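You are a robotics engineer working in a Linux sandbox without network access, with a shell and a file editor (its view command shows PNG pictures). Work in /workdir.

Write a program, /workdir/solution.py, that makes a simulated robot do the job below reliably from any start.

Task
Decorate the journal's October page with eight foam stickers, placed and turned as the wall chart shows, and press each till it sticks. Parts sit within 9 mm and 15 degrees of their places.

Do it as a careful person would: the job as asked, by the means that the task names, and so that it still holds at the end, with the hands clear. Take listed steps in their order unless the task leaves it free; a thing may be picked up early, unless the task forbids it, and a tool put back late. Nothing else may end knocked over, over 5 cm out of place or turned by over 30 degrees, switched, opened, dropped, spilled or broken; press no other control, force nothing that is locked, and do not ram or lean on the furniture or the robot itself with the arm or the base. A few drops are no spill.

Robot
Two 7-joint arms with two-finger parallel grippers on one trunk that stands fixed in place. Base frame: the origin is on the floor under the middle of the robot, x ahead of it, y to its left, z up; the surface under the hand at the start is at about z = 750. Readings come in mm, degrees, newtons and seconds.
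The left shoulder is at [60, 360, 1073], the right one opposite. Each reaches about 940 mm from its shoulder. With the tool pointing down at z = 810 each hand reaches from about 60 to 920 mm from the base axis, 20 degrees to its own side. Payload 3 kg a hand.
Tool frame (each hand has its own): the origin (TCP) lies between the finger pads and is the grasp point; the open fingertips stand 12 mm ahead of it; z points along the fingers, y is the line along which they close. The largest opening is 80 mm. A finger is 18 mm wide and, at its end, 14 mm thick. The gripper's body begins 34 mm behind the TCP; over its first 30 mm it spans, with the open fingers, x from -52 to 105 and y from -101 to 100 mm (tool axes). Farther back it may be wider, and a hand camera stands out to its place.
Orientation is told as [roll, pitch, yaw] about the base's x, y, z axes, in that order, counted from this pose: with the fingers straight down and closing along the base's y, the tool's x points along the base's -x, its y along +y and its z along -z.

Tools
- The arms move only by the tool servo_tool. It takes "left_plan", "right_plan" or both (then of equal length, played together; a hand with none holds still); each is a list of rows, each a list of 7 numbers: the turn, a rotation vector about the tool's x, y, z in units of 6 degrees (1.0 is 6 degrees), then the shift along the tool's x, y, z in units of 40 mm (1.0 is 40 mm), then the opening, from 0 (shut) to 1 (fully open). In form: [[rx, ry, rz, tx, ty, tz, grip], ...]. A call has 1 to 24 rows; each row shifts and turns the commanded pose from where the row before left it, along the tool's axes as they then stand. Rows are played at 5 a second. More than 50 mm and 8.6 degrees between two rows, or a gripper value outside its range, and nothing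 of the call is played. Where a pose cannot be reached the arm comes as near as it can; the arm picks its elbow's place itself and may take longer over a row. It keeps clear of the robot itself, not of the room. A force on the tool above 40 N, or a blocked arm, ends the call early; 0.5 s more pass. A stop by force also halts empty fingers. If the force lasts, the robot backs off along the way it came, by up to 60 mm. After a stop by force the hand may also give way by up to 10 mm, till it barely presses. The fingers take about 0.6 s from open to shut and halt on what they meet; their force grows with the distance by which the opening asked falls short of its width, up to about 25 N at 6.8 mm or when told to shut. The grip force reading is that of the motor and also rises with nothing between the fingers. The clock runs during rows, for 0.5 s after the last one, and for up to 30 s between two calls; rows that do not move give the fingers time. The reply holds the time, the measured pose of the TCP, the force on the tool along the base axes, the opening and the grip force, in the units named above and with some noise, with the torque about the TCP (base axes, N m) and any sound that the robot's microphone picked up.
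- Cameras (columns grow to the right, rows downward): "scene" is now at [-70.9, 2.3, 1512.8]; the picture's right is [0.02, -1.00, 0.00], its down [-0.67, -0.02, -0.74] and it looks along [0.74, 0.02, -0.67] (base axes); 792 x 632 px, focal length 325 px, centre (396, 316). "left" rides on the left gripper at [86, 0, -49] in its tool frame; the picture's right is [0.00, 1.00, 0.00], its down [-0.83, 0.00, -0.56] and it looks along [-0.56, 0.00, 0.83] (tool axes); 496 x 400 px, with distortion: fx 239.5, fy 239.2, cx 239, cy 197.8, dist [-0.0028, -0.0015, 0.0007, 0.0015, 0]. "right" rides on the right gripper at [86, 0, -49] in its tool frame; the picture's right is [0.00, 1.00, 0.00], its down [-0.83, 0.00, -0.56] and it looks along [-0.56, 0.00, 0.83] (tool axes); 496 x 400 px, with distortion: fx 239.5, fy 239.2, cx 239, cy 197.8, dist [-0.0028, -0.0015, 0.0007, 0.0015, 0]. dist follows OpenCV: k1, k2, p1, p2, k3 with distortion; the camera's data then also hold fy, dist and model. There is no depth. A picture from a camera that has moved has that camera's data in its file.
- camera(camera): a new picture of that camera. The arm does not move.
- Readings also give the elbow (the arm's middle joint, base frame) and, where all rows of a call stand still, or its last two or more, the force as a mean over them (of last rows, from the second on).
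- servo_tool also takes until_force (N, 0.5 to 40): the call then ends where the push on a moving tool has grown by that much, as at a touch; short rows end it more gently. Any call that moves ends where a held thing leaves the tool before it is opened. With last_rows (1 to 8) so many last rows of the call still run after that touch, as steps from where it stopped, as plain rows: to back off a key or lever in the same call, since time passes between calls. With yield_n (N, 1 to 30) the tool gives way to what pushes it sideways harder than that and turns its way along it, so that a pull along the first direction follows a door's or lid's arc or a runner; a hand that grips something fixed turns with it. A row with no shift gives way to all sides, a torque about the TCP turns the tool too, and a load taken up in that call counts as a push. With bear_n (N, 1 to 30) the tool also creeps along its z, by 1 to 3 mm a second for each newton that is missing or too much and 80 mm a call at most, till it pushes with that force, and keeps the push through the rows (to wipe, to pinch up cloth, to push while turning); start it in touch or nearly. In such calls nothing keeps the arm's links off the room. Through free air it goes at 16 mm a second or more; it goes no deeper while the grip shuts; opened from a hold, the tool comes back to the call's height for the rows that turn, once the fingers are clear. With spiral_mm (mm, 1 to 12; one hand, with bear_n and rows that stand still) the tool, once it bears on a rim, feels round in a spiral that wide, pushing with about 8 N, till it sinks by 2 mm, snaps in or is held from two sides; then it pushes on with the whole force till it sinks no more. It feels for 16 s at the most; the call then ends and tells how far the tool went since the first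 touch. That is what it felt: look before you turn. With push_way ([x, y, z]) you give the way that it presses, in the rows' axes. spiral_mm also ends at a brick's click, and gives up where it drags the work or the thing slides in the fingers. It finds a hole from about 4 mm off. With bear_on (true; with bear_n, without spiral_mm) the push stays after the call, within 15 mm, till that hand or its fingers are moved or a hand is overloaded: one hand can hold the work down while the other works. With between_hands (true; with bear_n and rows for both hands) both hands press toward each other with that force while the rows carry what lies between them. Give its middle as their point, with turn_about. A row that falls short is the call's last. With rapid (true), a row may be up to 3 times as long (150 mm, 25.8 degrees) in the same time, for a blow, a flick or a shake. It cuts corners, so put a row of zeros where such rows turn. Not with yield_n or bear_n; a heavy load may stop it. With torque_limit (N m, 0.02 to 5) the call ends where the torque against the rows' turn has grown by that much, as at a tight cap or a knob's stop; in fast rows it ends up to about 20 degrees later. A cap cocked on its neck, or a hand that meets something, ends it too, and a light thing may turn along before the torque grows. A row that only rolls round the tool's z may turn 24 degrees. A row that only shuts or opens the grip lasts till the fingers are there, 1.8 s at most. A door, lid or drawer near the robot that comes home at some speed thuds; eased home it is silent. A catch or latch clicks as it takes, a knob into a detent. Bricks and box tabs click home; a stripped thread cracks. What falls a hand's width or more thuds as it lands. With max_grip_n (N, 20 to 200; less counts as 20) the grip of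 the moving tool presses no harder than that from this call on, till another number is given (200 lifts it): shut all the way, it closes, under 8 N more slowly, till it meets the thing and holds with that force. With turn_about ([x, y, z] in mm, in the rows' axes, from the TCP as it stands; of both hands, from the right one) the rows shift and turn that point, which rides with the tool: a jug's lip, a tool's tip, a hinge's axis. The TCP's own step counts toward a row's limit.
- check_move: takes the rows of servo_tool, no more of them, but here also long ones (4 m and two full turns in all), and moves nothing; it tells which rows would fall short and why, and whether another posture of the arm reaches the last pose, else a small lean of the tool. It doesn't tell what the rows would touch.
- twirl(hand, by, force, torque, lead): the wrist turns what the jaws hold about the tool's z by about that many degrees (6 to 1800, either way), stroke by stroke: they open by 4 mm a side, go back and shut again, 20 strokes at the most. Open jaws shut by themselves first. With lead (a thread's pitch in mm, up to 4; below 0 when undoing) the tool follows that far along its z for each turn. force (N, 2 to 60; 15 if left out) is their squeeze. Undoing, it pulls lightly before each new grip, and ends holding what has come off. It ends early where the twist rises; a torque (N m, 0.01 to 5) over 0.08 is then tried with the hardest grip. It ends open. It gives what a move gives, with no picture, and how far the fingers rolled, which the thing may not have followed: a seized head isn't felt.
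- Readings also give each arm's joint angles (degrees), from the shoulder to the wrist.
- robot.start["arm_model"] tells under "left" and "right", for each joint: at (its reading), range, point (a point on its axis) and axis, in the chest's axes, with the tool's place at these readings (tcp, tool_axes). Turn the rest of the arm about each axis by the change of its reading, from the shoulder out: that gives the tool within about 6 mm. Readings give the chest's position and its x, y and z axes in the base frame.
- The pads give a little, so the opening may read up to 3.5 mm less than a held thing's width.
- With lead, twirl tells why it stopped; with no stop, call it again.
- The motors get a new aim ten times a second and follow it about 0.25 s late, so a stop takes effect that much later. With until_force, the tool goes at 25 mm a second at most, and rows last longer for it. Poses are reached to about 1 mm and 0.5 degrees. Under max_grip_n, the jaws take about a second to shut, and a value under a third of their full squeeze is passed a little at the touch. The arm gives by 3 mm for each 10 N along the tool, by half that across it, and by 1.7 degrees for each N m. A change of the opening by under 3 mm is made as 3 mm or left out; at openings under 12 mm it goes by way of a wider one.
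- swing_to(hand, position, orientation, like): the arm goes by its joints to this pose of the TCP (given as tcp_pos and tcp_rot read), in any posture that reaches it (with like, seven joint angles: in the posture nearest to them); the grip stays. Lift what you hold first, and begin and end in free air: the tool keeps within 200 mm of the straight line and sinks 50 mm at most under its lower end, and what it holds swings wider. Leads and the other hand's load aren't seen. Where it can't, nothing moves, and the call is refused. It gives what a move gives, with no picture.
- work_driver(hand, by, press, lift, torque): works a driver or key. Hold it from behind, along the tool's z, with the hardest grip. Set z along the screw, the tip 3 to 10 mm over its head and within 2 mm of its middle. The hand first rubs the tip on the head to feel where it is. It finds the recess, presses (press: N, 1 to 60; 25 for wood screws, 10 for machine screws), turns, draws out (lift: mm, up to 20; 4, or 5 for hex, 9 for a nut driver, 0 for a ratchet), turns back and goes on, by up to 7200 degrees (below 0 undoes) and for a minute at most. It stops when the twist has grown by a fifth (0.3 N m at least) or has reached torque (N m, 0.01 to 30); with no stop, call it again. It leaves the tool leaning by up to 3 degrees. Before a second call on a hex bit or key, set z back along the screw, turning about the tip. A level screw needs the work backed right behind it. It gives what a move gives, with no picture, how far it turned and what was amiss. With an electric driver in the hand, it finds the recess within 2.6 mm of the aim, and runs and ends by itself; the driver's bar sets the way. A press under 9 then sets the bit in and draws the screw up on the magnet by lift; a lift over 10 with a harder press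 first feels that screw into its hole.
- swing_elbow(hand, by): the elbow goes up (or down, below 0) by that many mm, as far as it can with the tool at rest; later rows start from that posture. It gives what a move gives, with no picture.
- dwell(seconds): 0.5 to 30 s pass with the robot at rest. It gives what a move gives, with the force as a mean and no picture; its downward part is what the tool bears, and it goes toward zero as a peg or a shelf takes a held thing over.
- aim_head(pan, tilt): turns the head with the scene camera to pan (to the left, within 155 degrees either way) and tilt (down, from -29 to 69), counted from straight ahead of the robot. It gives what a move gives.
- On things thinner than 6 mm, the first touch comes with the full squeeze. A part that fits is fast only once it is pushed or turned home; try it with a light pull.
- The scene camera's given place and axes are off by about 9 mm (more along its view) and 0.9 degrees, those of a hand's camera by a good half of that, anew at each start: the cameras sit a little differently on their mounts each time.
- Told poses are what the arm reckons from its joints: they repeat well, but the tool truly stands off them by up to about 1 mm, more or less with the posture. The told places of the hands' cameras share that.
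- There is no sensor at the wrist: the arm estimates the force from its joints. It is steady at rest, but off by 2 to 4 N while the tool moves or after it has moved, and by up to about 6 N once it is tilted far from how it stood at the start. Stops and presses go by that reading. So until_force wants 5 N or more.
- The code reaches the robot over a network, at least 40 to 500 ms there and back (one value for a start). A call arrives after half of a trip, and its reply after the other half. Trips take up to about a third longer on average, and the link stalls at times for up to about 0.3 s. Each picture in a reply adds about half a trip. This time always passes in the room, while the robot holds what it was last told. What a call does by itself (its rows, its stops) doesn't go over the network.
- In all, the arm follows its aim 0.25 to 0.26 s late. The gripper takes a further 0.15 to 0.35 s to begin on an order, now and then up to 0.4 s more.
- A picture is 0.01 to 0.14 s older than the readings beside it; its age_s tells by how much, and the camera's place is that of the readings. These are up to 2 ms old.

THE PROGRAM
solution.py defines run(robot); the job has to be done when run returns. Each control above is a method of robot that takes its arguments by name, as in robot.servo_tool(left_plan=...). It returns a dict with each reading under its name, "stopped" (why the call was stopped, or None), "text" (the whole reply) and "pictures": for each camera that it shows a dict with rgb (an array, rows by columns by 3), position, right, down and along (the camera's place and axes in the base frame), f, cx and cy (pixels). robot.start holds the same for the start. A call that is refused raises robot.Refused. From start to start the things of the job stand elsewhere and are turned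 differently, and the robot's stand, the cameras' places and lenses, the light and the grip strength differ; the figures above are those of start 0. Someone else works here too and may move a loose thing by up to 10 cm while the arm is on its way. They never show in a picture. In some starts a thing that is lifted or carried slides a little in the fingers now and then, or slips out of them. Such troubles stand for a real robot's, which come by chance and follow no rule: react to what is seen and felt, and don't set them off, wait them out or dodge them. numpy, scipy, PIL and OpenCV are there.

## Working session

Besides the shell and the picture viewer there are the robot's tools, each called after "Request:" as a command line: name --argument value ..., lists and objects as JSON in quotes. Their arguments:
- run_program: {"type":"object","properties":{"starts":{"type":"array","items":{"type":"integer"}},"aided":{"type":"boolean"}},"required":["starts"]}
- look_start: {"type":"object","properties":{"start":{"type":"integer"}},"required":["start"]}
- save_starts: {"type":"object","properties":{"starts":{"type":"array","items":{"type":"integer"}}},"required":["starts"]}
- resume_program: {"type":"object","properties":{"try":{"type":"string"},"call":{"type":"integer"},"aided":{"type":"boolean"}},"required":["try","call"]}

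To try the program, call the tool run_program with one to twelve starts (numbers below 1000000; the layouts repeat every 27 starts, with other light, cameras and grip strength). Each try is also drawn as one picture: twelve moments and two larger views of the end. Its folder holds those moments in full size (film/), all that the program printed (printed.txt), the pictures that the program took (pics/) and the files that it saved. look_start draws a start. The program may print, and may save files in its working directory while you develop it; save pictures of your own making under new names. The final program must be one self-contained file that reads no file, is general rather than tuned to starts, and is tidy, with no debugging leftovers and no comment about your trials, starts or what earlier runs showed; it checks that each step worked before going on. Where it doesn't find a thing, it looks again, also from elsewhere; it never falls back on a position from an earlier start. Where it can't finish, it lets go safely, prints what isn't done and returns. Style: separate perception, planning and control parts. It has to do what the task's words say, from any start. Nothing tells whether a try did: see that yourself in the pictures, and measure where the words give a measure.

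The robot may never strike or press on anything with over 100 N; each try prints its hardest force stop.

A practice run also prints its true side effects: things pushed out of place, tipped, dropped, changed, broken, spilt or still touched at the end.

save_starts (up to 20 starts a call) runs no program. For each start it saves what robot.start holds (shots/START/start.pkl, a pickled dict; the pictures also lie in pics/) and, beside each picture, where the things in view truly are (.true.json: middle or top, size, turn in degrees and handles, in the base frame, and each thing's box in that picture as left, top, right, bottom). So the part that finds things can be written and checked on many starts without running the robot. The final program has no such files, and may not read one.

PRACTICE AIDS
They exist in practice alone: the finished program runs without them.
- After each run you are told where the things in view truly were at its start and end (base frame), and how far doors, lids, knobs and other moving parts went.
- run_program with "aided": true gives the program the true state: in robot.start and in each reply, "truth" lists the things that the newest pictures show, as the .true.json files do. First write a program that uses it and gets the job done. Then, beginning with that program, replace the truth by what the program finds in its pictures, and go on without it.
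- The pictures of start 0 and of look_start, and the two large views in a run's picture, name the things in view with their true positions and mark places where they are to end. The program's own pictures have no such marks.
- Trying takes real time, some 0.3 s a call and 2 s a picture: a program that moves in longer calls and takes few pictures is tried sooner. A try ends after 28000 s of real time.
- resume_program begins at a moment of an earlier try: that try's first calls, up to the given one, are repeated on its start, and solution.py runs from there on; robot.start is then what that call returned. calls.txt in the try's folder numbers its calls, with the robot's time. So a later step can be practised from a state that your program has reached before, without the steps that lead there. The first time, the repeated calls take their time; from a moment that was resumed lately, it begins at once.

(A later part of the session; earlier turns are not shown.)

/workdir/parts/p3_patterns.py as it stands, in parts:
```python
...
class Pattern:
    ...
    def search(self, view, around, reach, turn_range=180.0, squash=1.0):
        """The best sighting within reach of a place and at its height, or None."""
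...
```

Request:
run_program --starts '[0,5,44]' --aided true

```text
start 0: the program ran to its end; ended at 634 s after 353 calls; force stops 2, the hardest at 102 N; side effects: none; picture: runs/015_start0/film.png
truly, at the start (base frame, mm): foam ice cream sticker middle [848.0, -97.0, 780.0], turned -99.0 degrees; foam donut sticker middle [730.0, -22.0, 780.0], turned -99.0 degrees; foam ice lolly sticker middle [789.0, -31.0, 780.0], turned -99.0 degrees; foam macaron sticker middle [856.0, -41.0, 780.0], turned -99.0 degrees; foam cupcake sticker middle [713.0, -133.0, 780.0], turned -99.0 degrees; foam cheesecake sticker middle [781.0, -86.0, 780.0], turned -99.0 degrees; foam chocolate cake sticker middle [772.0, -142.0, 780.0], turned -99.0 degrees; foam strawberry sticker middle [721.0, -78.0, 780.0], turned -99.0 degrees; thermal printer design dial middle [629.0, -252.0, 807.0], turned to -0.0 degrees (shut -45.0, open 45.0); print key middle [627.0, -280.0, 802.0], slid to -0.0 (shut 0.0, open 2.0); thermal printer power switch middle [625.0, -299.0, 805.0], slid to 0.0 (shut 0.0, open 10.0); thermal printer lid middle [699.0, -280.0, 805.0], turned to -0.0 degrees (shut 0.0, open 105.0); thermal printer middle [642.0, -280.0, 778.0], turned -90.0 degrees; magenta gel pen cap middle [658.0, 103.0, 885.0], turned 67.0 degrees; pink highlighter cap middle [675.0, 135.0, 866.0], turned 77.0 degrees; grey fineliner cap middle [704.0, 147.0, 879.0], turned 170.0 degrees
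truly, at the end (base frame, mm): foam ice cream sticker middle [849.0, -81.0, 780.0], turned -85.0 degrees; foam donut sticker middle [695.0, 226.0, 759.0], turned -92.0 degrees; foam ice lolly sticker middle [776.0, -31.0, 780.0], turned -85.0 degrees; foam macaron sticker middle [844.0, -25.0, 780.0], turned -85.0 degrees; foam cupcake sticker middle [540.0, 273.0, 759.0], turned -76.0 degrees; foam cheesecake sticker middle [533.0, 229.0, 759.0], turned -92.0 degrees; foam chocolate cake sticker middle [786.0, -143.0, 780.0], turned -85.0 degrees; foam strawberry sticker middle [714.0, -95.0, 771.0], turned -85.0 degrees; gold tassel middle [503.0, 495.0, 751.0], turned -70.0 degrees; cheesecake sticker middle [557.0, 518.0, 762.0], turned -94.0 degrees; cupcake sticker middle [558.0, 548.0, 762.0], turned -94.0 degrees; macaron sticker middle [563.0, 479.0, 761.0], turned -91.0 degrees; washi tape roll middle [535.0, 618.0, 757.0], turned -20.0 degrees; sticker book cover middle [570.0, 495.0, 757.0], turned to -0.0 degrees (shut 0.0, open 175.0); sticker book middle [570.0, 495.0, 753.0], turned -94.0 degrees; donut sticker middle [606.0, 541.0, 759.0], turned -94.0 degrees
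truly, parts that move: thermal printer design dial turns from -45 (shut) to 45 (open) degrees: -0 at the start, -0 to -0 on the way, -0 at the end; print key slides from 0 (shut) to 2 (open) mm: -0 at the start, -0 to -0 on the way, -0 at the end; thermal printer power switch slides from 0 (shut) to 10 (open) mm: 0 at the start, 0 to 0 on the way, 0 at the end; thermal printer lid turns from 0 (shut) to 105 (open) degrees: -0 at the start, -0 to -0 on the way, -0 at the end; sticker pack end flap turns from 0 (shut) to 178 (open) degrees: -0 at the start, -0 to -0 on the way, -0 at the end; sticker sheet fold turns from 0 (shut) to 70 (open) degrees: -0 at the start, -0 to -0 on the way, -0 at the end; sticker sheet fold turns from 0 (shut) to 70 (open) degrees: -0 at the start, -0 to -0 on the way, -0 at the end; sticker sheet fold turns from 0 (shut) to 70 (open) degrees: 0 at the start, 0 to 0 on the way, 0 at the end

start 5: the program ran to its end; ended at 633 s after 333 calls; force stops 2, the hardest at 91 N; side effects: none; picture: runs/015_start5/film.png
truly, at the start (base frame, mm): foam ice cream sticker middle [818.0, -172.0, 780.0], turned -90.0 degrees; foam donut sticker middle [690.0, -116.0, 780.0], turned -90.0 degrees; foam ice lolly sticker middle [750.0, -116.0, 780.0], turned -90.0 degrees; foam macaron sticker middle [818.0, -116.0, 780.0], turned -90.0 degrees; foam cupcake sticker middle [690.0, -228.0, 780.0], turned -90.0 degrees; foam cheesecake sticker middle [750.0, -172.0, 780.0], turned -90.0 degrees; foam chocolate cake sticker middle [750.0, -228.0, 780.0], turned -90.0 degrees; foam strawberry sticker middle [690.0, -172.0, 780.0], turned -90.0 degrees; magenta gel pen cap middle [658.0, 3.0, 885.0], turned 67.0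 degrees; grey fineliner cap middle [704.0, 47.0, 879.0], turned 170.0 degrees; pink highlighter cap middle [675.0, 35.0, 866.0], turned 77.0 degrees; black fineliner cap middle [669.0, -21.0, 879.0], turned 64.0 degrees; mint highlighter cap middle [728.0, 25.0, 866.0], turned 119.0 degrees; blue fineliner cap middle [693.0, -32.0, 879.0], turned 82.0 degrees; thermal printer design dial middle [629.0, -352.0, 807.0], turned to -0.0 degrees (shut -45.0, open 45.0); pencil middle [560.0, -200.0, 754.0], turned -12.0 degrees
truly, at the end (base frame, mm): foam ice cream sticker middle [816.0, -173.0, 780.0], turned -90.0 degrees; foam donut sticker middle [694.0, 125.0, 759.0], turned -92.0 degrees; foam ice lolly sticker middle [747.0, -117.0, 780.0], turned -90.0 degrees; foam macaron sticker middle [815.0, -117.0, 780.0], turned -90.0 degrees; foam cupcake sticker middle [522.0, 173.0, 759.0], turned -73.0 degrees; foam cheesecake sticker middle [529.0, 130.0, 759.0], turned -91.0 degrees; foam chocolate cake sticker middle [747.0, -229.0, 780.0], turned -90.0 degrees; foam strawberry sticker middle [577.0, 180.0, 759.0], turned -92.0 degrees; washi tape roll middle [535.0, 518.0, 757.0], turned -20.0 degrees; cupcake sticker middle [558.0, 448.0, 762.0], turned -94.0 degrees; cheesecake sticker middle [557.0, 418.0, 762.0], turned -94.0 degrees; gold tassel middle [503.0, 395.0, 751.0], turned -70.0 degrees; thermal printer power switch middle [625.0, -399.0, 805.0], slid to 0.0 (shut 0.0, open 10.0); macaron sticker middle [563.0, 379.0, 761.0], turned -91.0 degrees; sticker book cover middle [570.0, 395.0, 757.0], turned to -0.0 degrees (shut 0.0, open 175.0); donut sticker middle [606.0, 441.0, 759.0], turned -94.0 degrees
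truly, parts that move: thermal printer design dial turns from -45 (shut) to 45 (open) degrees: -0 at the start, -0 to -0 on the way, -0 at the end; print key slides from 0 (shut) to 2 (open) mm: -0 at the start, -0 to -0 on the way, -0 at the end; thermal printer power switch slides from 0 (shut) to 10 (open) mm: 0 at the start, 0 to 0 on the way, 0 at the end; sticker pack end flap turns from 0 (shut) to 178 (open) degrees: -0 at the start, -0 to -0 on the way, -0 at the end; sticker sheet fold turns from 0 (shut) to 70 (open) degrees: -0 at the start, -0 to -0 on the way, -0 at the end; tracker page fold turns from 0 (shut) to 60 (open) degrees: -0.6 at the start, -0.6 to 0.4 on the way, 0.4 at the end; tracker page fold turns from 0 (shut) to 60 (open) degrees: -0.6 at the start, -0.7 to -0.6 on the way, -0.7 at the end; tracker page fold turns from 0 (shut) to 60 (open) degrees: 0 at the start, 0 to 0 on the way, 0 at the end

start 44: the program ran to its end; ended at 653 s after 360 calls; force stops 1, the hardest at 40 N; side effects: none; picture: runs/015_start44/film.png
truly, at the start (base frame, mm): foam ice cream sticker middle [824.0, -183.0, 780.0], turned -91.0 degrees; foam donut sticker middle [696.0, -125.0, 780.0], turned -91.0 degrees; foam ice lolly sticker middle [756.0, -126.0, 780.0], turned -91.0 degrees; foam macaron sticker middle [824.0, -127.0, 780.0], turned -91.0 degrees; foam cupcake sticker middle [695.0, -237.0, 780.0], turned -91.0 degrees; foam cheesecake sticker middle [756.0, -182.0, 780.0], turned -91.0 degrees; foam chocolate cake sticker middle [755.0, -238.0, 780.0], turned -91.0 degrees; foam strawberry sticker middle [696.0, -181.0, 780.0], turned -91.0 degrees; grey fineliner cap middle [704.0, 47.0, 879.0], turned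 170.0 degrees; pink highlighter cap middle [675.0, 35.0, 866.0], turned 77.0 degrees; magenta gel pen cap middle [658.0, 3.0, 885.0], turned 67.0 degrees; mint highlighter cap middle [728.0, 25.0, 866.0], turned 119.0 degrees; black fineliner cap middle [669.0, -21.0, 879.0], turned 64.0 degrees; blue fineliner cap middle [693.0, -32.0, 879.0], turned 82.0 degrees; lilac highlighter cap middle [724.0, -15.0, 866.0], turned 78.0 degrees; grey fineliner middle [703.0, 38.0, 824.0], turned 170.0 degrees
truly, at the end (base frame, mm): foam ice cream sticker middle [824.0, -175.0, 780.0], turned -83.0 degrees; foam donut sticker middle [685.0, 119.0, 759.0], turned -94.0 degrees; foam ice lolly sticker middle [749.0, -127.0, 780.0], turned -83.0 degrees; foam macaron sticker middle [817.0, -119.0, 780.0], turned -83.0 degrees; foam cupcake sticker middle [521.0, 174.0, 759.0], turned -76.0 degrees; foam cheesecake sticker middle [522.0, 131.0, 759.0], turned -98.0 degrees; foam chocolate cake sticker middle [762.0, -238.0, 780.0], turned -83.0 degrees; foam strawberry sticker middle [478.0, -44.0, 752.0], turned -123.0 degrees; washi tape roll middle [535.0, 518.0, 757.0], turned -20.0 degrees; cupcake sticker middle [558.0, 448.0, 762.0], turned -94.0 degrees; gold tassel middle [503.0, 395.0, 751.0], turned -70.0 degrees; thermal printer power switch middle [625.0, -399.0, 805.0], slid to 0.0 (shut 0.0, open 10.0); macaron sticker middle [563.0, 379.0, 761.0], turned -91.0 degrees; sticker book cover middle [570.0, 395.0, 757.0], turned to -0.0 degrees (shut 0.0, open 175.0); donut sticker middle [606.0, 441.0, 759.0], turned -94.0 degrees; print key middle [627.0, -380.0, 802.0], slid to -0.0 (shut 0.0, open 2.0)
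truly, parts that move: thermal printer design dial turns from -45 (shut) to 45 (open) degrees: -0 at the start, -0 to -0 on the way, -0 at the end; print key slides from 0 (shut) to 2 (open) mm: -0 at the start, -0 to -0 on the way, -0 at the end; sticker sheet fold turns from 0 (shut) to 70 (open) degrees: 0 at the start, 0 to 0 on the way, -0 at the end; thermal printer power switch slides from 0 (shut) to 10 (open) mm: 0 at the start, 0 to 0 on the way, 0 at the end; sticker book cover turns from 0 (shut) to 175 (open) degrees: -0 at the start, -0 to -0 on the way, -0 at the end; tracker page fold turns from 0 (shut) to 60 (open) degrees: -0.6 at the start, -0.6 to 0.4 on the way, 0.4 at the end; tracker page fold turns from 0 (shut) to 60 (open) degrees: -0.6 at the start, -0.6 to -0.6 on the way, -0.6 at the end; tracker page fold turns from 0 (shut) to 60 (open) degrees: 0 at the start, 0 to 0.3 on the way, 0.3 at the end
```

```bash
cd /workdir; for s in 0 5 44; do echo "#### $s"; cat runs/015_start$s/press.txt | sed -e 's/  */ /g' | cut -c1-220; done
```

```text
#### 0
===== donut one off [3.18 0.69]
F 8 4.6 7.0 6.9 9.3 |9.2 |9.2 z 772.5 772.4 dxy [0.7 0.1] f [-4.1 1.6 9.2] | press: page [ 0.4 -0.2] rel [-0. 0.] | nudge 1 f [-0.2 1.3 -0.7] [-0.6 0.5 -0. ] page [ 2.9 -0.5] 0.6 rel [ 0.1 -0.1] STUCK
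F 24 16.8 18.0 20.2 24.6 |24.2 |25.0 z 772.6 770.1 dxy [3. 0.1] f [-3.8 5.5 25. ] | press: page [ 0.7 -0. ] rel [ 0.3 -1.2] | nudge -1 f [ 0.8 2.2 -0.7] [-1.1 -1.2 -0. ] page [-0.3 -0.2] 0.0 rel [-3.7 -0.1] 
===== cupcake gap off [1.28 0.49]
F 8 6.0 8.9 |8.9 |8.9 z 772.8 772.6 dxy [-0.8 -0.9] f [-1.6 1.8 8.9] | press: page [-0. -0.4] rel [-0.2 0.2] | nudge 1 f [-1.6 1.6 -1.2] [ 0.5 -1.1 -0.9] page [1.6 0.3] -0.1 rel [1.7 0. ] 
F 12 8.7 14.1 |14.1 |14.1 z 772.6 772.6 dxy [0.5 0.4] f [-2.5 1.7 14.1] | press: page [ 0.3 -0.2] rel [0.1 0.1] | nudge -1 f [ 0.4 0.2 -1.4] [0.4 0.7 0.2] page [-0.4 -0.1] -0.1 rel [-2.8 -0.4] 
F 16 13.6 16.4 |16.3 |16.3 z 772.6 772.7 dxy [ 0.7 -0.5] f [-3.6 2.6 16.3] | press: page [0. 0.3] rel [0. 0.2] | nudge 1 f [ 0.8 0.9 -0.6] [-1.8 -0.4 -0.7] page [ 0.4 -0.2] 0.1 rel [3. 0.2] 
F 20 15.7 18.5 21.1 |21.1 |21.1 z 772.8 771.3 dxy [ 0.7 -0.2] f [-3.3 3.1 21.1] | press: page [ 0. -0.3] rel [ 0. -0.1] | nudge -1 f [-0. 0.4 -1. ] [-0.1 -0.3 -1.9] page [-0. 0.4] -0.1 rel [-3.6 -0.4] 
F 24 19.1 STOP z 772.7 772.5 dxy [1.4 0. ] f [-3.8 3.9 19.1] | press: page [ 0. -0.4] rel [ 0.3 -0. ] | nudge 1 f [-0.9 0.5 -0.5] [ 0.2 0.6 -0.2] page [-0.2 0.5] -0.0 rel [2.8 0. ] 
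===== cheesecake shut off [2.36 0.08]
F 8 5.8 8.5 |8.4 |8.4 z 772.8 772.8 dxy [-0. 0.4] f [-2.4 1.1 8.4] | press: page [ 0.4 -0. ] rel [-0.1 -0.1] | nudge 1 f [ 0.5 2.3 -0.9] [-1.6 -0.9 -0.8] page [2.9 0.7] 0.5 rel [0.1 0.1] STUCK
F 24 17.9 1.8 STOP z 772.7 772.5 dxy [ 1.1 -0.4] f [3.1 0.6 1.8] | press: page [4.4 0.2] rel [ 0.2 -0.6] | nudge -1 f [-0. 2.4 -0.1] [-0.1 1.4 -0.6] page [-0.7 -0.1] -0.1 rel [-2.2 0.1] 
FAIL = seen.place if seen else self.hunt(sticker)
 ~~~~~~~~~^^^^^^^^^
 File "solution.py", line 1609, in outer
 r = inner(self, *a, **k)
 File "solution.py", line 1346, in hunt
 raise Failure("it wasn't found")
<run_path>.Failure: it wasn't found

#### 5
===== donut gap off [3.58 2.52]
F 8 4.2 6.3 8.5 |8.4 |8.3 z 773.2 773.1 dxy [0.9 0. ] f [-2.8 0.5 8.3] | press: page [ 0.5 -0.3] rel [0. 0.] | nudge 1 f [-0. -0.2 -0.1] [-0.5 0.9 -0.4] page [ 4.9 -0.5] 0.8 rel [0. 0.] STUCK
F 24 14.6 22.4 24.0 |24.0 |24.0 z 773.1 773.1 dxy [ 2.2 -0.6] f [-3.1 0.7 24. ] | press: page [ 0. -0.2] rel [ 0.8 -0.6] | nudge -1 f [-0.1 0.2 -0.5] [ 1. -1.1 0.1] page [-2.4 0.6] -0.5 rel [ 0.1 -0. ] STUCK
===== cupcake shut off [1.32 1.86]
F 8 4.8 7.5 |7.5 |7.5 z 773.1 773.0 dxy [ 0.1 -0.1] f [-2.7 2.4 7.5] | press: page [0.3 0.2] rel [ 0.1 -0.2] | nudge 1 f [-0.8 0.4 -0.8] [-0.5 -0.6 0.2] page [ 2.8 -0.5] 0.2 rel [0.9 0.5] STUCK
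F 24 19.8 STOP z 773.3 773.1 dxy [ 0.7 -0.3] f [-1.7 4. 19.8] | press: page [0.1 0.3] rel [ 0.1 -0.1] | nudge -1 f [0.2 0.4 0. ] [ 0.1 -0.5 -0.3] page [-0.9 -0.3] -0.1 rel [-3.2 -0.4] 
===== cheesecake one off [2.02 1.25]
F 8 4.7 7.4 |7.4 |7.4 z 772.9 772.8 dxy [ 0.3 -0.3] f [-1.7 1.6 7.4] | press: page [-0.1 -0.1] rel [-0. -0.] | nudge 1 f [-0.1 -0.5 0.2] [-0.4 -0.2 0.6] page [4.2 0.4] 0.6 rel [0. 0.1] STUCK
F 24 19.5 22.2 21.4 STOP z 773.3 772.3 dxy [ 1.6 -0. ] f [-3.4 3.9 21.4] | press: page [-0.2 -0.1] rel [ 0.2 -0.2] | nudge -1 f [-0.7 -0.6 0.2] [2.2 0.6 0.2] page [-3.7 -0.6] -0.7 rel [-0.1 0. ] STUCK
===== strawberry gap off [1.12 0.82]
F 8 7.5 |7.4 |7.4 z 773.0 773.1 dxy [0.3 0.3] f [-2.3 3.9 7.4] | press: page [-0.1 -0.1] rel [0. 0.1] | nudge 1 f [-2.5 -0.6 12.6] [-1. 0.7 -9.6] page [ 1.9 -0.6] 0.0 rel [ 0. -0.1] STUCK
F 24 17.2 24.3 |24.7 |24.7 z 773.3 771.6 dxy [ 1. -0.7] f [-3. 4.9 24.7] | press: page [ 0.3 -0.1] rel [ 0.5 -0.4] | nudge -1 f [ 0.1 -1.4 -0.5] [-0.3 2. -0. ] page [-0.3 -0.1] 0.0 rel [-4.2 0.3] 
#### 44
===== donut gap off [1.00 1.37]
F 8 4.3 6.5 8.6 |8.5 |8.5 z 773.2 773.0 dxy [ 0.3 -0.1] f [-2. 1.7 8.5] | press: page [ 0.3 -0. ] rel [ 0. -0.1] | nudge 1 f [-1.7 -1.6 1.3] [-0.3 -1. 0.4] page [ 0.3 -0.3] -0.0 rel [ 2.6 -0.1] 
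F 12 6.0 12.4 |12.2 |12.2 z 773.2 773.0 dxy [ 0. -0.3] f [-4.7 3.2 12.2] | press: page [ 0.1 -0.1] rel [ 0.1 -0.1] | nudge -1 f [-0.6 -0.5 2.6] [ 0.8 -0.1 -0.7] page [-5.2 1.1] -0.9 rel [-0. -0.] STUCK
F 24 13.5 21.8 23.9 |23.9 |23.7 z 773.3 771.8 dxy [ 1.7 -0.6] f [-7. 2.9 23.7] | press: page [ 0.6 -0.3] rel [ 0.9 -0.5] | nudge 1 f [-0.1 -0.3 0.5] [-1.4 0.3 -0.6] page [ 0.4 -0.2] 0.1 rel [ 2.3 -0.3] 
===== cupcake shut off [2.43 0.47]
F 8 5.2 7.9 |7.8 |7.8 z 773.1 773.0 dxy [ 0. -0.8] f [-0.6 1.9 7.8] | press: page [-0.1 -0.2] rel [ 0.1 -0.2] | nudge 1 f [0.1 0.6 1.3] [-1.4 -0. -1.4] page [0.6 0.2] 0.0 rel [1.9 0.2] 
F 12 8.3 13.7 |13.6 |13.6 z 773.3 772.9 dxy [ 0.4 -0.3] f [-3.8 3. 13.6] | press: page [ 0.3 -0.1] rel [-0. -0.1] | nudge -1 f [0.8 0.8 0.8] [-0.3 -0.8 -0. ] page [-0.3 -0. ] 0.0 rel [-4. -0.4] 
FAIL ~~~~~~~^^
 File "solution.py", line 1677, in measure
 s = k.pattern.search(v, desk.places[k], 14, 30); desk.places[k] = s.place
 ^^^^^^^
AttributeError: 'NoneType' object has no attribute 'place'

===== cheesecake one off [1.23 2.34]
F 8 5.1 7.8 |7.7 |7.7 z 773.1 772.9 dxy [ 0.4 -0.2] f [-1.4 1.5 7.7] | press: page [ 0.1 -0.1] rel [0. 0.] | nudge 1 f [-0.6 0.2 0.1] [-0.4 -1.6 -1. ] page [2. 0.2] 0.3 rel [ 1.8 -0.1] 
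F 12 7.5 12.9 |12.8 |12.8 z 773.1 772.8 dxy [-0.1 -0. ] f [-2.2 3.9 12.8] | press: page [-0.3 0.2] rel [-0. -0.] | nudge -1 f [ 0.3 -0.6 0. ] [ 1.7 1.4 -1.4] page [-5.5 -1.4] -1.0 rel [-0. -0.1] STUCK
F 24 19.2 24.4 |24.4 |24.4 z 773.4 772.5 dxy [ 0.8 -0.2] f [-1.6 3.4 24.4] | press: page [-0.2 0.3] rel [ 0.1 -0. ] | nudge 1 f [-1.3 1.7 0.3] [ 0.2 -2. 0.7] page [ 0.9 -0.3] 0.1 rel [ 2.1 -0.2] 
FAIL = seen.place if seen else self.hunt(sticker)
 ~~~~~~~~~^^^^^^^^^
 File "solution.py", line 1609, in outer
 r = inner(self, *a, **k)
 File "solution.py", line 1346, in hunt
 raise Failure("it wasn't found")
<run_path>.Failure: it wasn't found
```

```bash
cd /workdir && grep -v -E "note_page|feel_down \[[0-9. ]+ -90" runs/015_start0/log.txt | sed -e 's/  */ /g' | cut -c1-200 | head -60
```

```text
 0.0 c0 prepare
 9.3 c4 calibrate left -> None [ 3.6 0.1 -0.3 -0. ]
 34.0 c24 calibrate right -> None [ 4.8 -0.3 4.7 -0.5]
 64.5 c39 locate donut -> (728.6 -21.1 782.0 -7.7) off [249.34 7.77] TRUE (729.5 -21.8 782.0 -9.0) tilt 0 err(hand axes) [-0.9 0.7] 1
 64.5 c39 transfer donut
 64.5 c39 plan [[1.81 left <x0.7 y-0.2 yaw252 t0 d0.0 o32.2 w32.2 s0 c1.0>] (679.4 223.3 761.0 0.1)]
 64.5 c39 pick left donut <x0.7 y-0.2 yaw252 t0 d0.0 o32.2 w32.2 s0 c1.0>
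 76.8 c43 last_look left donut [7.00 12.00] -> (728.2 -19.0 782.0 -8.1) TRUE (729.5 -21.8 782.0 -9.0) tilt 0 err(hand axes) [-2. -2.5] 1
 81.7 c46 feel_down [ 728.8 -19.3 790. -116.1 0. ] 4.50 -> False left pose [ 729.5 -18.9 785.5 -116. -0.1] F [ 0.3 1.5 -1.3] open 41.0 asked 41.2 sq 0.0 elbow [ 379 290 1086]
 85.2 c48 grip 32.22 -> True left pose [ 729.3 -19.3 789.6 -116. -0.1] F [ 0.2 1.5 -0.3] open 26.8 asked 25.2 sq 5.9 elbow [ 379 293 1086]
 85.2 c48 lay left donut <x0.7 y-0.2 yaw252 t0 d0.0 o32.2 w32.2 s0 c1.0> (80.5 -6.4 4.0 0.0)
 96.9 c55 grip_as_held left donut <x0.7 y-0.2 yaw252 t0 d0.0 o32.2 w32.2 s0 c1.0> -> <x3.0 y1.5 yaw-108 t0 d0.0 o32.2 w32.2 s0 c1.0> TRUE (683.5 225.1 776.0 0.0) tilt 0 err(hand axes) [-2.5 0.2] -108
 100.5 c57 feel_down [ 687. 228.6 769. -108. 0. ] 4.50 -> True left pose [ 687.2 229.2 768.6 -108.2 0. ] F [-1.3 1.5 0. ] open 27.0 asked 25.2 sq 5.8 elbow [ 343 502 1148]
 109.4 c62 locate donut -> (686.1 231.0 761.0 -0.4) off [3.18 0.69] TRUE (686.5 226.1 761.0 -1.0) tilt 0 err(hand axes) [-4.5 -1.9] 1
 183.7 c109 locate cupcake -> (713.4 -128.4 782.0 -28.5) off [446.98 29.30] TRUE (711.9 -131.6 782.0 -28.0) tilt 0 err(hand axes) [-2.9 -2. ] -0
 183.7 c109 transfer cupcake
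 183.7 c109 plan [[0.79 right <x0.6 y-1.0 yaw108 t-8 d5.0 o30.6 w30.6 s0 c-1.0>] (527.9 278.3 761.0 0.8)]
 183.7 c109 pick right cupcake <x0.6 y-1.0 yaw108 t-8 d5.0 o30.6 w30.6 s0 c-1.0>
 197.1 c114 last_look right cupcake [7.00 12.00] -> (711.5 -132.2 782.0 -28.4) TRUE (711.9 -131.6 782.0 -28.0) tilt 0 err(hand axes) [-0.7 0.2] -0
 202.0 c116 feel_down [ 711.5 -133.4 786.1 79.6 -8. ] 0.00 -> False right pose [ 712.1 -133.9 786.5 79.5 -8. ] F [-0.1 -0.6 0.3] open 40.1 asked 39.6 sq 0.0 elbow [ 366 -441 1150]
 204.1 c117 grip 30.61 -> True right pose [ 712.1 -133.9 786.6 79.5 -8. ] F [-0.1 -0.7 0.2] open 25.3 asked 23.6 sq 6.4 elbow [ 366 -441 1150]
 204.1 c117 lay right cupcake <x0.6 y-1.0 yaw108 t-8 d5.0 o30.6 w30.6 s0 c-1.0> (-77.9 47.0 4.0 0.0)
 217.9 c124 grip_as_held right cupcake <x0.6 y-1.0 yaw108 t-8 d5.0 o30.6 w30.6 s0 c-1.0> -> <x0.6 y-1.0 yaw108 t-8 d5.0 o30.6 w30.6 s0 c-1.0> TRUE (530.2 275.2 781.0 1.0) tilt 0 err(hand axes) [-2.7 -
 221.7 c126 feel_down [530.5 272.9 770.1 108.8 -8. ] 4.50 -> True right pose [530.1 272.7 770.7 109. -8.2] F [-0.3 -0.6 1.9] open 25.3 asked 23.6 sq 6.5 elbow [ 324 -168 1071]
 230.4 c131 locate cupcake -> (528.4 274.3 761.0 1.2) off [1.28 0.49] TRUE (529.2 275.2 761.0 1.0) tilt 0 err(hand axes) [0.3 1.2] 0
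 379.0 c221 STOP stopped in row 9 (left hand): the force on the tool passed its limit a left pose [529.3 278.6 772.5 -89.6 -0.2] F [-3.9 4.5 19.7] open 8.0 asked 8.0 sq 0.0 elbow [ 262 567 1223]
 403.7 c236 locate cheesecake -> (782.5 -83.6 782.0 -8.1) off [406.19 8.82] TRUE (780.6 -85.3 782.0 -8.0) tilt 0 err(hand axes) [-2.3 -1.2] -0
 403.7 c236 transfer cheesecake
 403.7 c236 plan [[1.22 right <x-0.5 y1.5 yaw126 t0 d0.0 o21.6 w21.6 s0 c0.5>] (528.4 233.3 761.0 0.7)]
 403.7 c236 pick right cheesecake <x-0.5 y1.5 yaw126 t0 d0.0 o21.6 w21.6 s0 c0.5>
 418.4 c241 last_look right cheesecake [7.00 12.00] -> (780.4 -86.7 782.0 -8.1) TRUE (780.6 -85.3 782.0 -8.0) tilt 0 err(hand axes) [-1.1 0.8] -0
 423.2 c244 feel_down [780.1 -85.1 790. 117.9 0. ] 4.50 -> False right pose [780.4 -85.4 785. 117.7 -0.2] F [-0.5 0.7 1.9] open 31.0 asked 30.6 sq 0.0 elbow [ 385 -336 1087]
 427.0 c246 grip 21.60 -> True right pose [780.6 -85.3 790. 116.7 -0.2] F [-0.9 -0.9 1.2] open 20.7 asked 14.6 sq 20.1 elbow [ 384 -335 1090]
 427.0 c246 lay right cheesecake <x-0.5 y1.5 yaw126 t0 d0.0 o21.6 w21.6 s0 c0.5> (-80.2 1.5 4.0 0.0)
 439.1 c252 grip_as_held right cheesecake <x-0.5 y1.5 yaw126 t0 d0.0 o21.6 w21.6 s0 c0.5> -> <x-0.5 y1.5 yaw126 t0 d0.0 o21.6 w21.6 s0 c0.5> TRUE (528.5 230.8 776.0 2.0) tilt 1 err(hand axes) [-1.7 -0
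 442.6 c254 feel_down [530.1 229.8 769. 126.7 0. ] 4.50 -> True right pose [530.3 229.6 769.7 126.5 -0.3] F [-0.3 -0.4 2.8] open 16.7 asked 14.6 sq 10.5 elbow [ 341 -195 1087]
 450.9 c259 locate cheesecake -> (528.1 229.8 761.0 0.8) off [2.36 0.08] TRUE (528.5 230.8 761.0 1.0) tilt 0 err(hand axes) [-0. 1.] -0
 505.1 c291 STOP stopped in row 1 (left hand): the force on the tool passed its limit a left pose [531.3 233.3 772.5 -90.2 -0.1] F [3. 2.3 1. ] open 9.3 asked 0.0 sq 0.0 elbow [ 285 553 1210]
 526.8 c305 locate strawberry -> (720.7 -88.7 782.0 4.4) off [396.51 3.03] TRUE (721.0 -92.2 782.0 5.0) tilt 0 err(hand axes) [-2.2 -2.7] -1
 526.8 c305 transfer strawberry
 526.8 c305 plan [[6.41 left <x0.8 y3.0 yaw258 t-20 d2.5 o30.8 w30.8 s0 c1.7>] (583.5 283.3 761.0 1.4)]
 526.8 c305 pick left strawberry <x0.8 y3.0 yaw258 t-20 d2.5 o30.8 w30.8 s0 c1.7>
 532.5 c308 last_look left strawberry [7.00 12.00] -> (718.3 -88.5 782.0 4.2) TRUE (721.0 -92.2 782.0 5.0) tilt 0 err(hand axes) [-3.4 -3.2] -1
 537.1 c310 feel_down [718.9 -85.4 789.9 -97.8 -20. ] 0.00 -> False left pose [718.9 -85.9 790.6 -97.6 -19.9] F [ 0.7 1.2 -1.3] open 39.5 asked 39.8 sq 0.0 elbow [ 380 295 1059]
 545.2 c314 grip 30.75 -> True left pose [717.5 -86.5 790.5 -97.7 -19.8] F [-2.8 1.6 -0.5] open 16.1 asked 14.2 sq 4.9 elbow [ 380 296 1059]
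 545.2 c314 lay left strawberry <x0.8 y3.0 yaw258 t-20 d2.5 o30.8 w30.8 s0 c1.7> (-30.7 51.0 4.0 0.0)
 553.7 c317 !! lay Failure it slipped out of the fingers
 553.7 c317 !! transfer Failure it slipped out of the fingers
 553.7 c317 let_go
 561.6 c322 hunt strawberry
 622.1 c349 !! hunt Failure it wasn't found
 622.1 c349 !! locate Failure it wasn't found
 622.1 c349 let_go
 624.5 c350 withdraw
 624.5 c350 let_go
```

```bash
cd /workdir && ls runs/015_start0/pics | head -12; ls runs/015_start0/pics | wc -l; cat runs/015_start0/pics/$(ls runs/015_start0/pics | grep json | sed -n 20p) | cut -c1-600; cat dev/lib.py; cat dev/t_cal4.py | cut -c1-200; grep -h calibrate runs/01[2-5]*/log.txt | sed -e 's/  */ /g'
```

```text
000_left.json
000_left.png
000_right.json
000_right.png
000_scene.json
000_scene.png
005_left.json
005_left.png
007_left.json
007_left.png
010_left.json
010_left.png
138
{"position": [767.2, 56.6, 875.1], "right": [0.9015, -0.4326, 0.0013], "down": [-0.3582, -0.7448, 0.5631], "along": [-0.2426, -0.508, -0.8264], "f": 239.5, "cx": 239.0, "cy": 197.8, "fy": 239.2, "dist": [-0.0028, -0.0015, 0.0007, 0.0015, 0], "model": "radial", "age_s": 0.123}
import glob, pickle, sys
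exec(''.join(open(f).read() for f in sorted(glob.glob('/workdir/parts/p*.py'))))
STARTS=(0,2,3,6,8,9,10,14,19,21,24,28)
NAMES=['ice cream','donut','ice lolly','macaron','strawberry','cupcake','cheesecake','chocolate cake']
def oldview(f,hand,mount=np.zeros(4)):
    p=pickle.load(open(f,'rb')); L=p['last']
    R=Rotation.from_euler('xyz',L[hand+'_tcp_rot'],degrees=True).as_matrix()@np.diag([-1.,1,-1])
    v=View(p,np.array(L[hand+'_tcp_pos']),R,L[hand+'_grip_width'],mount); v.truth={t['name']:t for t in p['truth'] or []}
    return v
def chart_of(s):
    for t in (s,s+4,0):
        if t not in STARTS: continue
        v=oldview(f'/workdir/runs/010_start{t}/chartC.pkl','left'); c=find_chart_frame(v)
        if c is not None: return v,c,read_chart(v,c)
np.set_printoptions(linewidth=200,suppress=True,precision=2)
def newview(f,mount=np.zeros(4)):
    p,tcp,axes,op,truth,pose=pickle.load(open(f,'rb'))
    v=View(p,tcp,axes,op,mount); v.truth={t['name']:t for t in truth or []}; v.pose=pose; return v
import json
def picview(f,opening=80.,mount=np.zeros(4)):
    p=json.load(open(f[:-4]+'.json')); p['rgb']=cv2.imread(f)[...,::-1]
    C=np.array([p['right'],p['down'],p['along']]); s,c=np.sin(np.radians(34.2)),np.cos(np.radians(34.2))
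    axes=C.T@np.array([[0,1,0],[-c,0,-s],[-s,0,c]])
    v=View(p,np.array(p['position'])-axes@CAMERA_AT,axes,opening,mount)
    v.pose=np.r_[v.tcp,bearing(axes[:2,1])-90,np.degrees(np.arcsin(axes[2,0]))]; return v
exec(open('/workdir/dev/lib.py').read())
import os
DT=[-10,0,20,0,0,-20,0,20]
def full(v,m):
    w=View.__new__(View); w.__dict__.update({k:v.__dict__[k] for k in('lens','distortion','tcp','axes','opening')})
    w.eye=np.asarray(v.picture['position'])+v.axes@m[:3]
    w.camera_axes=Rotation.from_rotvec(m[3:6],degrees=True).as_matrix()@np.array([v.picture[k] for k in('right','down','along')]); return w
SS=(0,2,3,19,21)
if not os.path.exists('view/cal4.pkl'):
  data={}
  for s in SS:
    d=f'runs/011_start{s}/'
    mL=measure_mount(newview(d+'wallL.pkl')); mR=measure_mount(newview(d+'wallR.pkl'))
    v=newview(d+'chart.pkl',mL); st,page=read_chart(v,find_chart_frame(v)); page.least_score=0
    Q=np.array([(30,35),(30,-10),(-30,-5),(-10,40.)]); obsL=[]; obsR=[]
    for i in range(6):
        v=newview(d+f'calL{i}.pkl',mL); r=page.search(v,Place(620,230,757.2,0),150,20); r=page.refine([v],r.place,True)
        pts=page.points[::2]; vals=page.values[::2]
        W=lambda a,p: at_height(r.place.outward(p+a[:2]+p@a[2:].reshape(2,2)/40),r.place.z)
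        ok=v.sample(v.free,W(np.zeros(6),pts)[None])[0]>.99; ink=cv2.GaussianBlur(v.ink,(0,0),1)
        f=lambda a: standardised(ndimage.map_coordinates(ink,v.pixels(W(a,pts[ok])).T[::-1],order=1))-standardised(vals[ok])
        a=least_squares(f,np.zeros(6),x_scale=1).x
        obsL+=[(f'calL{i}',q,p) for q,p in zip(Q,v.pixels(W(a,Q)))]
    T={}
    for n in [f'calR{i}' for i in range(6)]+['scanR0']: T.update(newview(d+n+'.pkl').truth)
    for n in [f'calR{i}' for i in range(6)]+['scanR0']:
        v=newview(d+n+'.pkl',mR)
        for j,(k,nm) in enumerate(zip(st,NAMES)):
            t=T['foam %s sticker'%nm]; r=k.pattern.search(v,Place(*t['centre'][:2],782,t['yaw']+90+DT[j]),10,20)
            if r and r.score>0.8: obsR.append((n,j,v.pixels(np.array(r.place[:3]))))
    off=[ (lambda o:(o.min(0)+o.max(0))/2)(turned(k.outline,dt)) for k,dt in zip(st,DT)]
    size=[np.ptp(turned(k.outline,dt),axis=0) for k,dt in zip(st,DT)]
    data[s]=dict(obsL=obsL,obsR=obsR,T=[T['foam %s sticker'%nm] for nm in NAMES],off=off,size=size,pageY=r.place.y)
  pickle.dump(data,open('view/cal4.pkl','wb'))
data=pickle.load(open('view/cal4.pkl','rb'))
print('bbox middle from centroid',np.mean([data[s]['off'] for s in SS],0).T,'size',np.mean([data[s]['size'] for s in SS],0).T)
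for s in SS:
    D=data[s]; d=f'runs/011_start{s}/'; dy={0:0,2:-100,3:-100,19:-50,21:50}[s]
    V={n:newview(d+n+'.pkl') for n in [f'cal{h}{i}' for h in 'LR' for i in range(6)]+['scanR0','wallL','wallR']}
    def resL(x):
        P=Place(x[6],x[7],757.2,x[8])
        return np.concatenate([full(V[n],x[:6]).pixels(np.r_[P.outward(q*x[9:11]),757.2])-p for n,q,p in D['obsL']]+[x[3:6]*0.1])
    def resR(x):
        return np.concatenate([full(V[n],x[:6]).pixels(np.r_[x[6+2*j:8+2*j],782])-p for n,j,p in D['obsR']]+[x[3:6]*0.1])
    for h,res,x0 in (('L',resL,np.r_[np.zeros(6),605,230+dy,0,1,1]),('R',resR,np.r_[np.zeros(6),np.ravel([t['centre'][:2] for t in D['T']])])):
        sol=least_squares(res,x0); x=sol.x; wall=V['wall'+h]; w=full(wall,x[:6]); err=[]
        cov=np.sqrt(np.diag(np.linalg.pinv(sol.jac.T@sol.jac)))[:6]*sol.fun.std()
        for side in(-1,1):
            pts=(np.array([PAD_BUMP,PAD_FRONT])+[0,wall.opening/2,0])*[1,side,1]
            err+=list(np.array(pad_marks(wall,side))-np.diag(w.pixels(wall.from_tool(pts))))
        print(s,h,'rms %.2f'%sol.fun.std(),'mount',x[:6],'+-',cov,'pads',measure_mount(wall),'px sep %.1f row %.1f'%(err[0]-err[2],(err[1]+err[3])/2))
        if h=='R': print('    vs truth',np.mean([x[6+2*j:8+2*j]+turned(D['off'][j],t['yaw']+90)-t['centre'][:2] for j,t in enumerate(D['T'])],0))
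 12.9 c7 calibrate left -> None [ 3.8 0.4 -0.1 0. ]
 48.0 c35 calibrate right -> None [ 4.8 0.1 4.2 -0.6]
 11.3 c5 calibrate left -> None [ 6.9 2.6 0.2 -0.3]
 48.6 c33 calibrate right -> None [-2.3 -1.5 2.4 -0.5]
 11.5 c5 calibrate left -> None [-0.6 3.5 7.4 0.1]
 39.4 c26 calibrate right -> None [-1. -0.9 -1.9 0.1]
 10.0 c4 calibrate left -> None [ 7. 2.8 -0.3 -0.4]
 38.0 c24 calibrate right -> None [-1.9 -1.7 2.2 -0.5]
 9.3 c4 calibrate left -> None [ 3.6 0.1 -0.3 -0. ]
 34.0 c24 calibrate right -> None [ 4.8 -0.3 4.7 -0.5]
 11.5 c5 calibrate left -> None [-0.8 3. 7.4 0.1]
 40.4 c27 calibrate right -> None [-0.9 -0.4 -2.2 0.1]
 10.0 c4 calibrate left -> None [ 7. 2.8 -0.4 -0.4]
 38.8 c25 calibrate right -> None [-1.5 -1.7 1.9 -0.5]
```

```bash
cd /workdir && python3 dev/t_cal4.py 2>&1 | cut -c1-200; cat dev/e7.py | cut -c1-180
```

```text
bbox middle from centroid [[-2.9   0.88  0.65  1.44 -0.09  0.46 -0.53 -0.03]
 [-1.92 -0.25  1.83 -0.02  0.11 -1.33 -0.63  1.25]] size [[47.49 31.   32.91 43.3  31.5  30.5  27.5  24.9 ]
 [42.91 32.   30.1  23.7  25.6  26.41 27.5  31.22]]
0 L rms 0.13 mount [ 0.36  2.64  1.76  0.4   0.4  -0.69] +- [0.44 1.04 0.3  0.09 0.26 0.36] pads [ 3.68  0.45 -0.3  -0.03] px sep 6.4 row 2.7
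0 R rms 0.22 mount [ 3.17 -0.47  4.82 -0.3   0.15 -0.61] +- [0.12 0.09 0.08 0.02 0.02 0.05] pads [ 4.34 -0.42  4.44 -0.5 ] px sep 2.6 row -0.5
    vs truth [-0.27 -0.21]
2 L rms 0.08 mount [ 2.36  8.18 -0.3   0.28  0.43  0.2 ] +- [0.31 0.71 0.21 0.06 0.17 0.24] pads [ 4.94  5.77 -0.92  0.77] px sep 3.0 row 4.1
2 R rms 0.30 mount [-2.46 -2.43  0.36  0.75 -0.39  0.09] +- [0.14 0.12 0.1  0.03 0.04 0.06] pads [-4.26 -0.41  0.01 -0.19] px sep -2.8 row -0.5
    vs truth [0.57 0.08]
3 L rms 0.24 mount [-4.83  2.63 12.36 -0.03 -0.33 -0.2 ] +- [0.7  1.74 0.49 0.15 0.45 0.64] pads [0.25 3.45 9.12 0.23] px sep 14.3 row 0.0
3 R rms 0.20 mount [-0.88  2.01 -5.53 -0.47 -0.07  0.42] +- [0.1  0.08 0.08 0.02 0.02 0.04] pads [-0.52  1.07 -4.6   0.56] px sep -0.4 row 0.3
    vs truth [0.02 0.53]
19 L rms 0.12 mount [-1.1  -2.15  3.81 -0.24 -0.32  0.2 ] +- [0.39 0.97 0.29 0.09 0.25 0.35] pads [ 2.79 -2.41  1.96  0.3 ] px sep 8.3 row 1.1
19 R rms 0.17 mount [ 4.26  0.8  -2.54  0.07 -0.26 -0.32] +- [0.08 0.08 0.06 0.02 0.02 0.04] pads [ 3.03  2.49 -2.22 -0.3 ] px sep -1.9 row -0.9
    vs truth [-0.04 -0.4 ]
21 L rms 0.12 mount [-3.92 -1.41  3.45 -0.63  0.01  0.35] +- [0.37 0.89 0.27 0.09 0.23 0.33] pads [ 1.32 -1.88  1.42  0.58] px sep 11.3 row 1.5
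21 R rms 0.33 mount [-2.51  0.82  0.1  -0.59 -0.13 -0.46] +- [0.15 0.13 0.11 0.03 0.04 0.07] pads [-0.81  1.43 -0.29 -0.44] px sep 3.6 row -0.7
    vs truth [ 0.41 -0.21]

import pickle
def run(robot):
    A = {h: Arm(robot, h) for h in HANDS}
    truth = {t['name']: t for t in robot.start['truth']}
    def snap(a, name):
        r = robot.camera(camera=a.hand)
        pickle.dump((r['pictures'][a.hand], a.pose[:3], a.axes, a.opening, r.get('truth'), a.pose), open(name + '.pkl', 'wb'))
        for t in r.get('truth') or []: truth[t['name']] = t
    def aim(eye, yaw, tilt):
        p = np.array([0, 0, 0, yaw, tilt], float); p[:3] = np.array(eye) - tool_axes(p) @ CAMERA_AT; return p
    def at(target, dist, yaw, tilt):
        slant = np.radians(CAMERA_SLANT - 8 - tilt)
        d = np.r_[heading(yaw) * np.sin(slant), -np.cos(slant)]
        return aim(np.array(target) - dist * d, yaw, tilt)
    L, R = A['left'], A['right']
    P = lambda *v: np.array(v, float)
    c = np.array(truth['foam cheesecake sticker']['centre'], float)
    R.follow([P(R.pose[0], R.pose[1], 1100, 0, 0), P(680, -250, 1100, 0, -56)]); snap(R, 'wallR')
    R.follow([P(430, -520, 1020, -20, 0)])
    L.follow([P(680, 250, 1100, 0, -56)]); snap(L, 'wallL')
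    L.follow([P(740, 150, 1110, 0, -56)]); snap(L, 'wallL2')
    caps = truth['pink highlighter cap']['centre']; dx, dy = caps[0] - 675, caps[1] - 135
    L.follow([aim([1064 + dx - 265, 263 + dy, 1010 + 62], 0, -56)]); snap(L, 'chart')
    L.follow([P(700, 250 + dy, 1080, 0, -20)])
    for i, (ex, ey) in enumerate([(0, 0), (0, 40), (-40, 0), (0, -40), (40, 0)]):
        L.follow([at([640 + ex, 180 + ey, 750], 390, 0, 10)]); snap(L, 'scanL%d' % i)
    pg = np.array([605 + dx, 245 + dy, 757.])
    for i, (d, yaw, tilt) in enumerate([(290, 0, 26), (290, 70, 0), (290, 0, -10), (290, -90, 10), (290, -170, 20)]):
        L.follow([at(pg, d, yaw, tilt)]); snap(L, 'calL%d' % i)
    L.follow([P(*L.pose[:3], 0, 0), P(570 + dx, 290 + dy, 960, 0, 0)])
    L.follow([P(570 + dx, 290 + dy, 800, 0, 0)]); snap(L, 'calL5')
    L.follow([P(570 + dx, 290 + dy, 1020, 0, 0), P(430, 520, 1020, 20, 0)])
    for i, (ex, ey) in enumerate([(0, 0), (0, 40), (-40, 0), (0, -40), (40, 0)]):
        R.follow([at([700 + ex, -120 + ey, 750], 390, 0, 10)]); snap(R, 'scanR%d' % i)
    R.follow([at(c, 270, 0, -5)]); snap(R, 'calR0')
    R.follow([at(c + [-20, -30, 0], 250, -70, 0)]); snap(R, 'calR1')
    R.follow([at(c + [-20, -30, 0], 250, 100, 0)]); snap(R, 'calR2')
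    R.follow([at(c, 270, 190, 25)]); snap(R, 'calR3')
    t = np.array(truth['foam chocolate cake sticker']['centre'], float)
    R.follow([P(t[0] - 20, t[1], 960, 190, 15)]); R.follow([P(t[0] - 20, t[1], 815, 190, 15)]); snap(R, 'calR4')
    R.follow([P(t[0] - 20, t[1], 960, 190, 15), P(t[0] - 30, t[1], 960, 0, -5)]); R.follow([P(t[0] - 30, t[1], 815, 0, -5)]); snap(R, 'calR5')
    R.follow([P(t[0] - 30, t[1], 960, 0, -5)])
```

```bash
cd /workdir && cat > dev/errlog.py <<'E'
import sys,re,glob,numpy as np,collections
D=collections.defaultdict(list)
for f in sorted(sum((glob.glob(a) for a in sys.argv[1:]),[])):
    L=open(f).read().split('\n'); s=f.split('start')[1].split('/')[0]
    for i,l in enumerate(L):
        m=re.search(r'last_look (\w+) (.*?) \[.*-> \((\S+) (\S+) (\S+) \S+\) TRUE \((\S+) (\S+) .*err\(hand axes\) \[\s*(\S+)\s+(\S+)\s*\]',l)
        if not m: continue
        n=re.search(r'pose \[\s*(\S+)\s+(\S+)\s+(\S+)\s+(\S+)\s+(\S+)\s*\]',L[i+1])
        if not n: continue
        yaw,tilt=float(n[4]),float(n[5])
        D[(s,m[1],int(round(yaw/45)*45),int(round(tilt/20)*20),'rack' if float(m[5])>770 else 'page')].append([float(m[3])-float(m[6]),float(m[4])-float(m[7]),float(m[8]),float(m[9])])
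np.set_printoptions(precision=1,suppress=True)
for k in sorted(D): v=np.array(D[k]); print(k,len(v),'base',v.mean(0)[:2],'hand',v.mean(0)[2:],'sd',v.std(0)[2:])
E
python3 dev/errlog.py 'runs/01[2-5]*/log.txt'
```

```text
('0', 'left', -135, 0, 'rack') 1 base [-1.3  2.8] hand [-2.  -2.5] sd [0. 0.]
('0', 'left', -90, -20, 'rack') 1 base [-2.7  3.7] hand [-3.4 -3.2] sd [0. 0.]
('0', 'right', 90, 0, 'rack') 1 base [-0.4 -0.6] hand [-0.7  0.2] sd [0. 0.]
('0', 'right', 135, 0, 'rack') 1 base [-0.2 -1.4] hand [-1.1  0.8] sd [0. 0.]
('44', 'left', -180, 0, 'page') 5 base [2.2 1.4] hand [-2.5 -1. ] sd [1.3 0.4]
('44', 'left', -135, 0, 'page') 3 base [1.7 2. ] hand [-2.7 -0.6] sd [0.9 0.3]
('44', 'left', -135, 20, 'page') 1 base [1.5 2.1] hand [-2.2 -1.1] sd [0. 0.]
('44', 'left', -90, -20, 'page') 4 base [-1.4  3.6] hand [-3.8 -0.5] sd [0.2 0.3]
('44', 'left', -90, 0, 'page') 24 base [-0.9  2.1] hand [-2.2 -0.8] sd [0.5 0.5]
('44', 'left', -45, -20, 'page') 4 base [-2.8  2.3] hand [-3.7 -0.7] sd [0.4 0.4]
('44', 'left', -45, 0, 'page') 15 base [-1.6  1.2] hand [-2.  -0.4] sd [0.4 0.4]
('44', 'left', -45, 0, 'rack') 1 base [-1.7  0.8] hand [-1.7 -0.9] sd [0. 0.]
('44', 'left', -45, 20, 'page') 1 base [-1.4 -0.1] hand [-1.2 -0.8] sd [0. 0.]
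('44', 'left', 0, -20, 'page') 1 base [-2.6 -0.9] hand [-2.7 -0.7] sd [0. 0.]
('44', 'left', 0, 0, 'page') 6 base [-2.7 -0.5] hand [-2.8 -0.1] sd [1.3 0.3]
('44', 'left', 45, 0, 'page') 2 base [-3.3 -2.6] hand [-4.3  0.1] sd [0.7 0.3]
('44', 'right', -45, -20, 'page') 4 base [-0.   0.7] hand [-0.6  0.3] sd [0.3 0.3]
('44', 'right', 0, -20, 'page') 3 base [-0.7 -0.7] hand [-0.5 -0.8] sd [0.3 0.3]
('44', 'right', 45, 0, 'rack') 2 base [ 0.3 -0.4] hand [-0.3 -0.4] sd [0.3 0.2]
('44', 'right', 90, 0, 'page') 1 base [ 0.8 -3.2] hand [-3.2 -0.9] sd [0. 0.]
('44', 'right', 90, 0, 'rack') 4 base [ 0.3 -0.4] hand [-0.4 -0.3] sd [0.4 0.3]
('44', 'right', 135, 0, 'page') 4 base [ 0.7 -1.3] hand [-1.4  0.2] sd [0.3 0.3]
('44', 'right', 135, 0, 'rack') 2 base [ 0.7 -0.8] hand [-1.2 -0.1] sd [0.3 0.2]
('44', 'right', 180, 0, 'page') 1 base [ 0.7 -0.9] hand [-1.   0.7] sd [0. 0.]
('44', 'right', 180, 0, 'rack') 3 base [ 1.1 -0.1] hand [-1.1  0.1] sd [0.4 0.2]
('5', 'left', -135, 0, 'page') 1 base [2.4 0.7] hand [-2.4  0.4] sd [0. 0.]
('5', 'left', -90, -20, 'page') 1 base [0.  3.5] hand [-3.5  0.2] sd [0. 0.]
('5', 'left', -90, 0, 'page') 14 base [0.4 2.6] hand [-2.7  0.2] sd [1.7 0.6]
('5', 'left', -45, 0, 'page') 9 base [-0.2  1.2] hand [-1.2  0.5] sd [0.5 0.3]
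('5', 'left', 0, -20, 'page') 1 base [-2.  -1.1] hand [-2.2 -0.4] sd [0. 0.]
('5', 'right', 90, 0, 'rack') 8 base [-1.2  0.7] hand [0.6 1.2] sd [0.3 0.4]
('5', 'right', 135, 0, 'rack') 2 base [-1.1  0.3] hand [0.9 0.6] sd [0.3 0.1]
('5', 'right', 180, 0, 'rack') 1 base [-1.3 -0.3] hand [1.3 0.3] sd [0. 0.]
```

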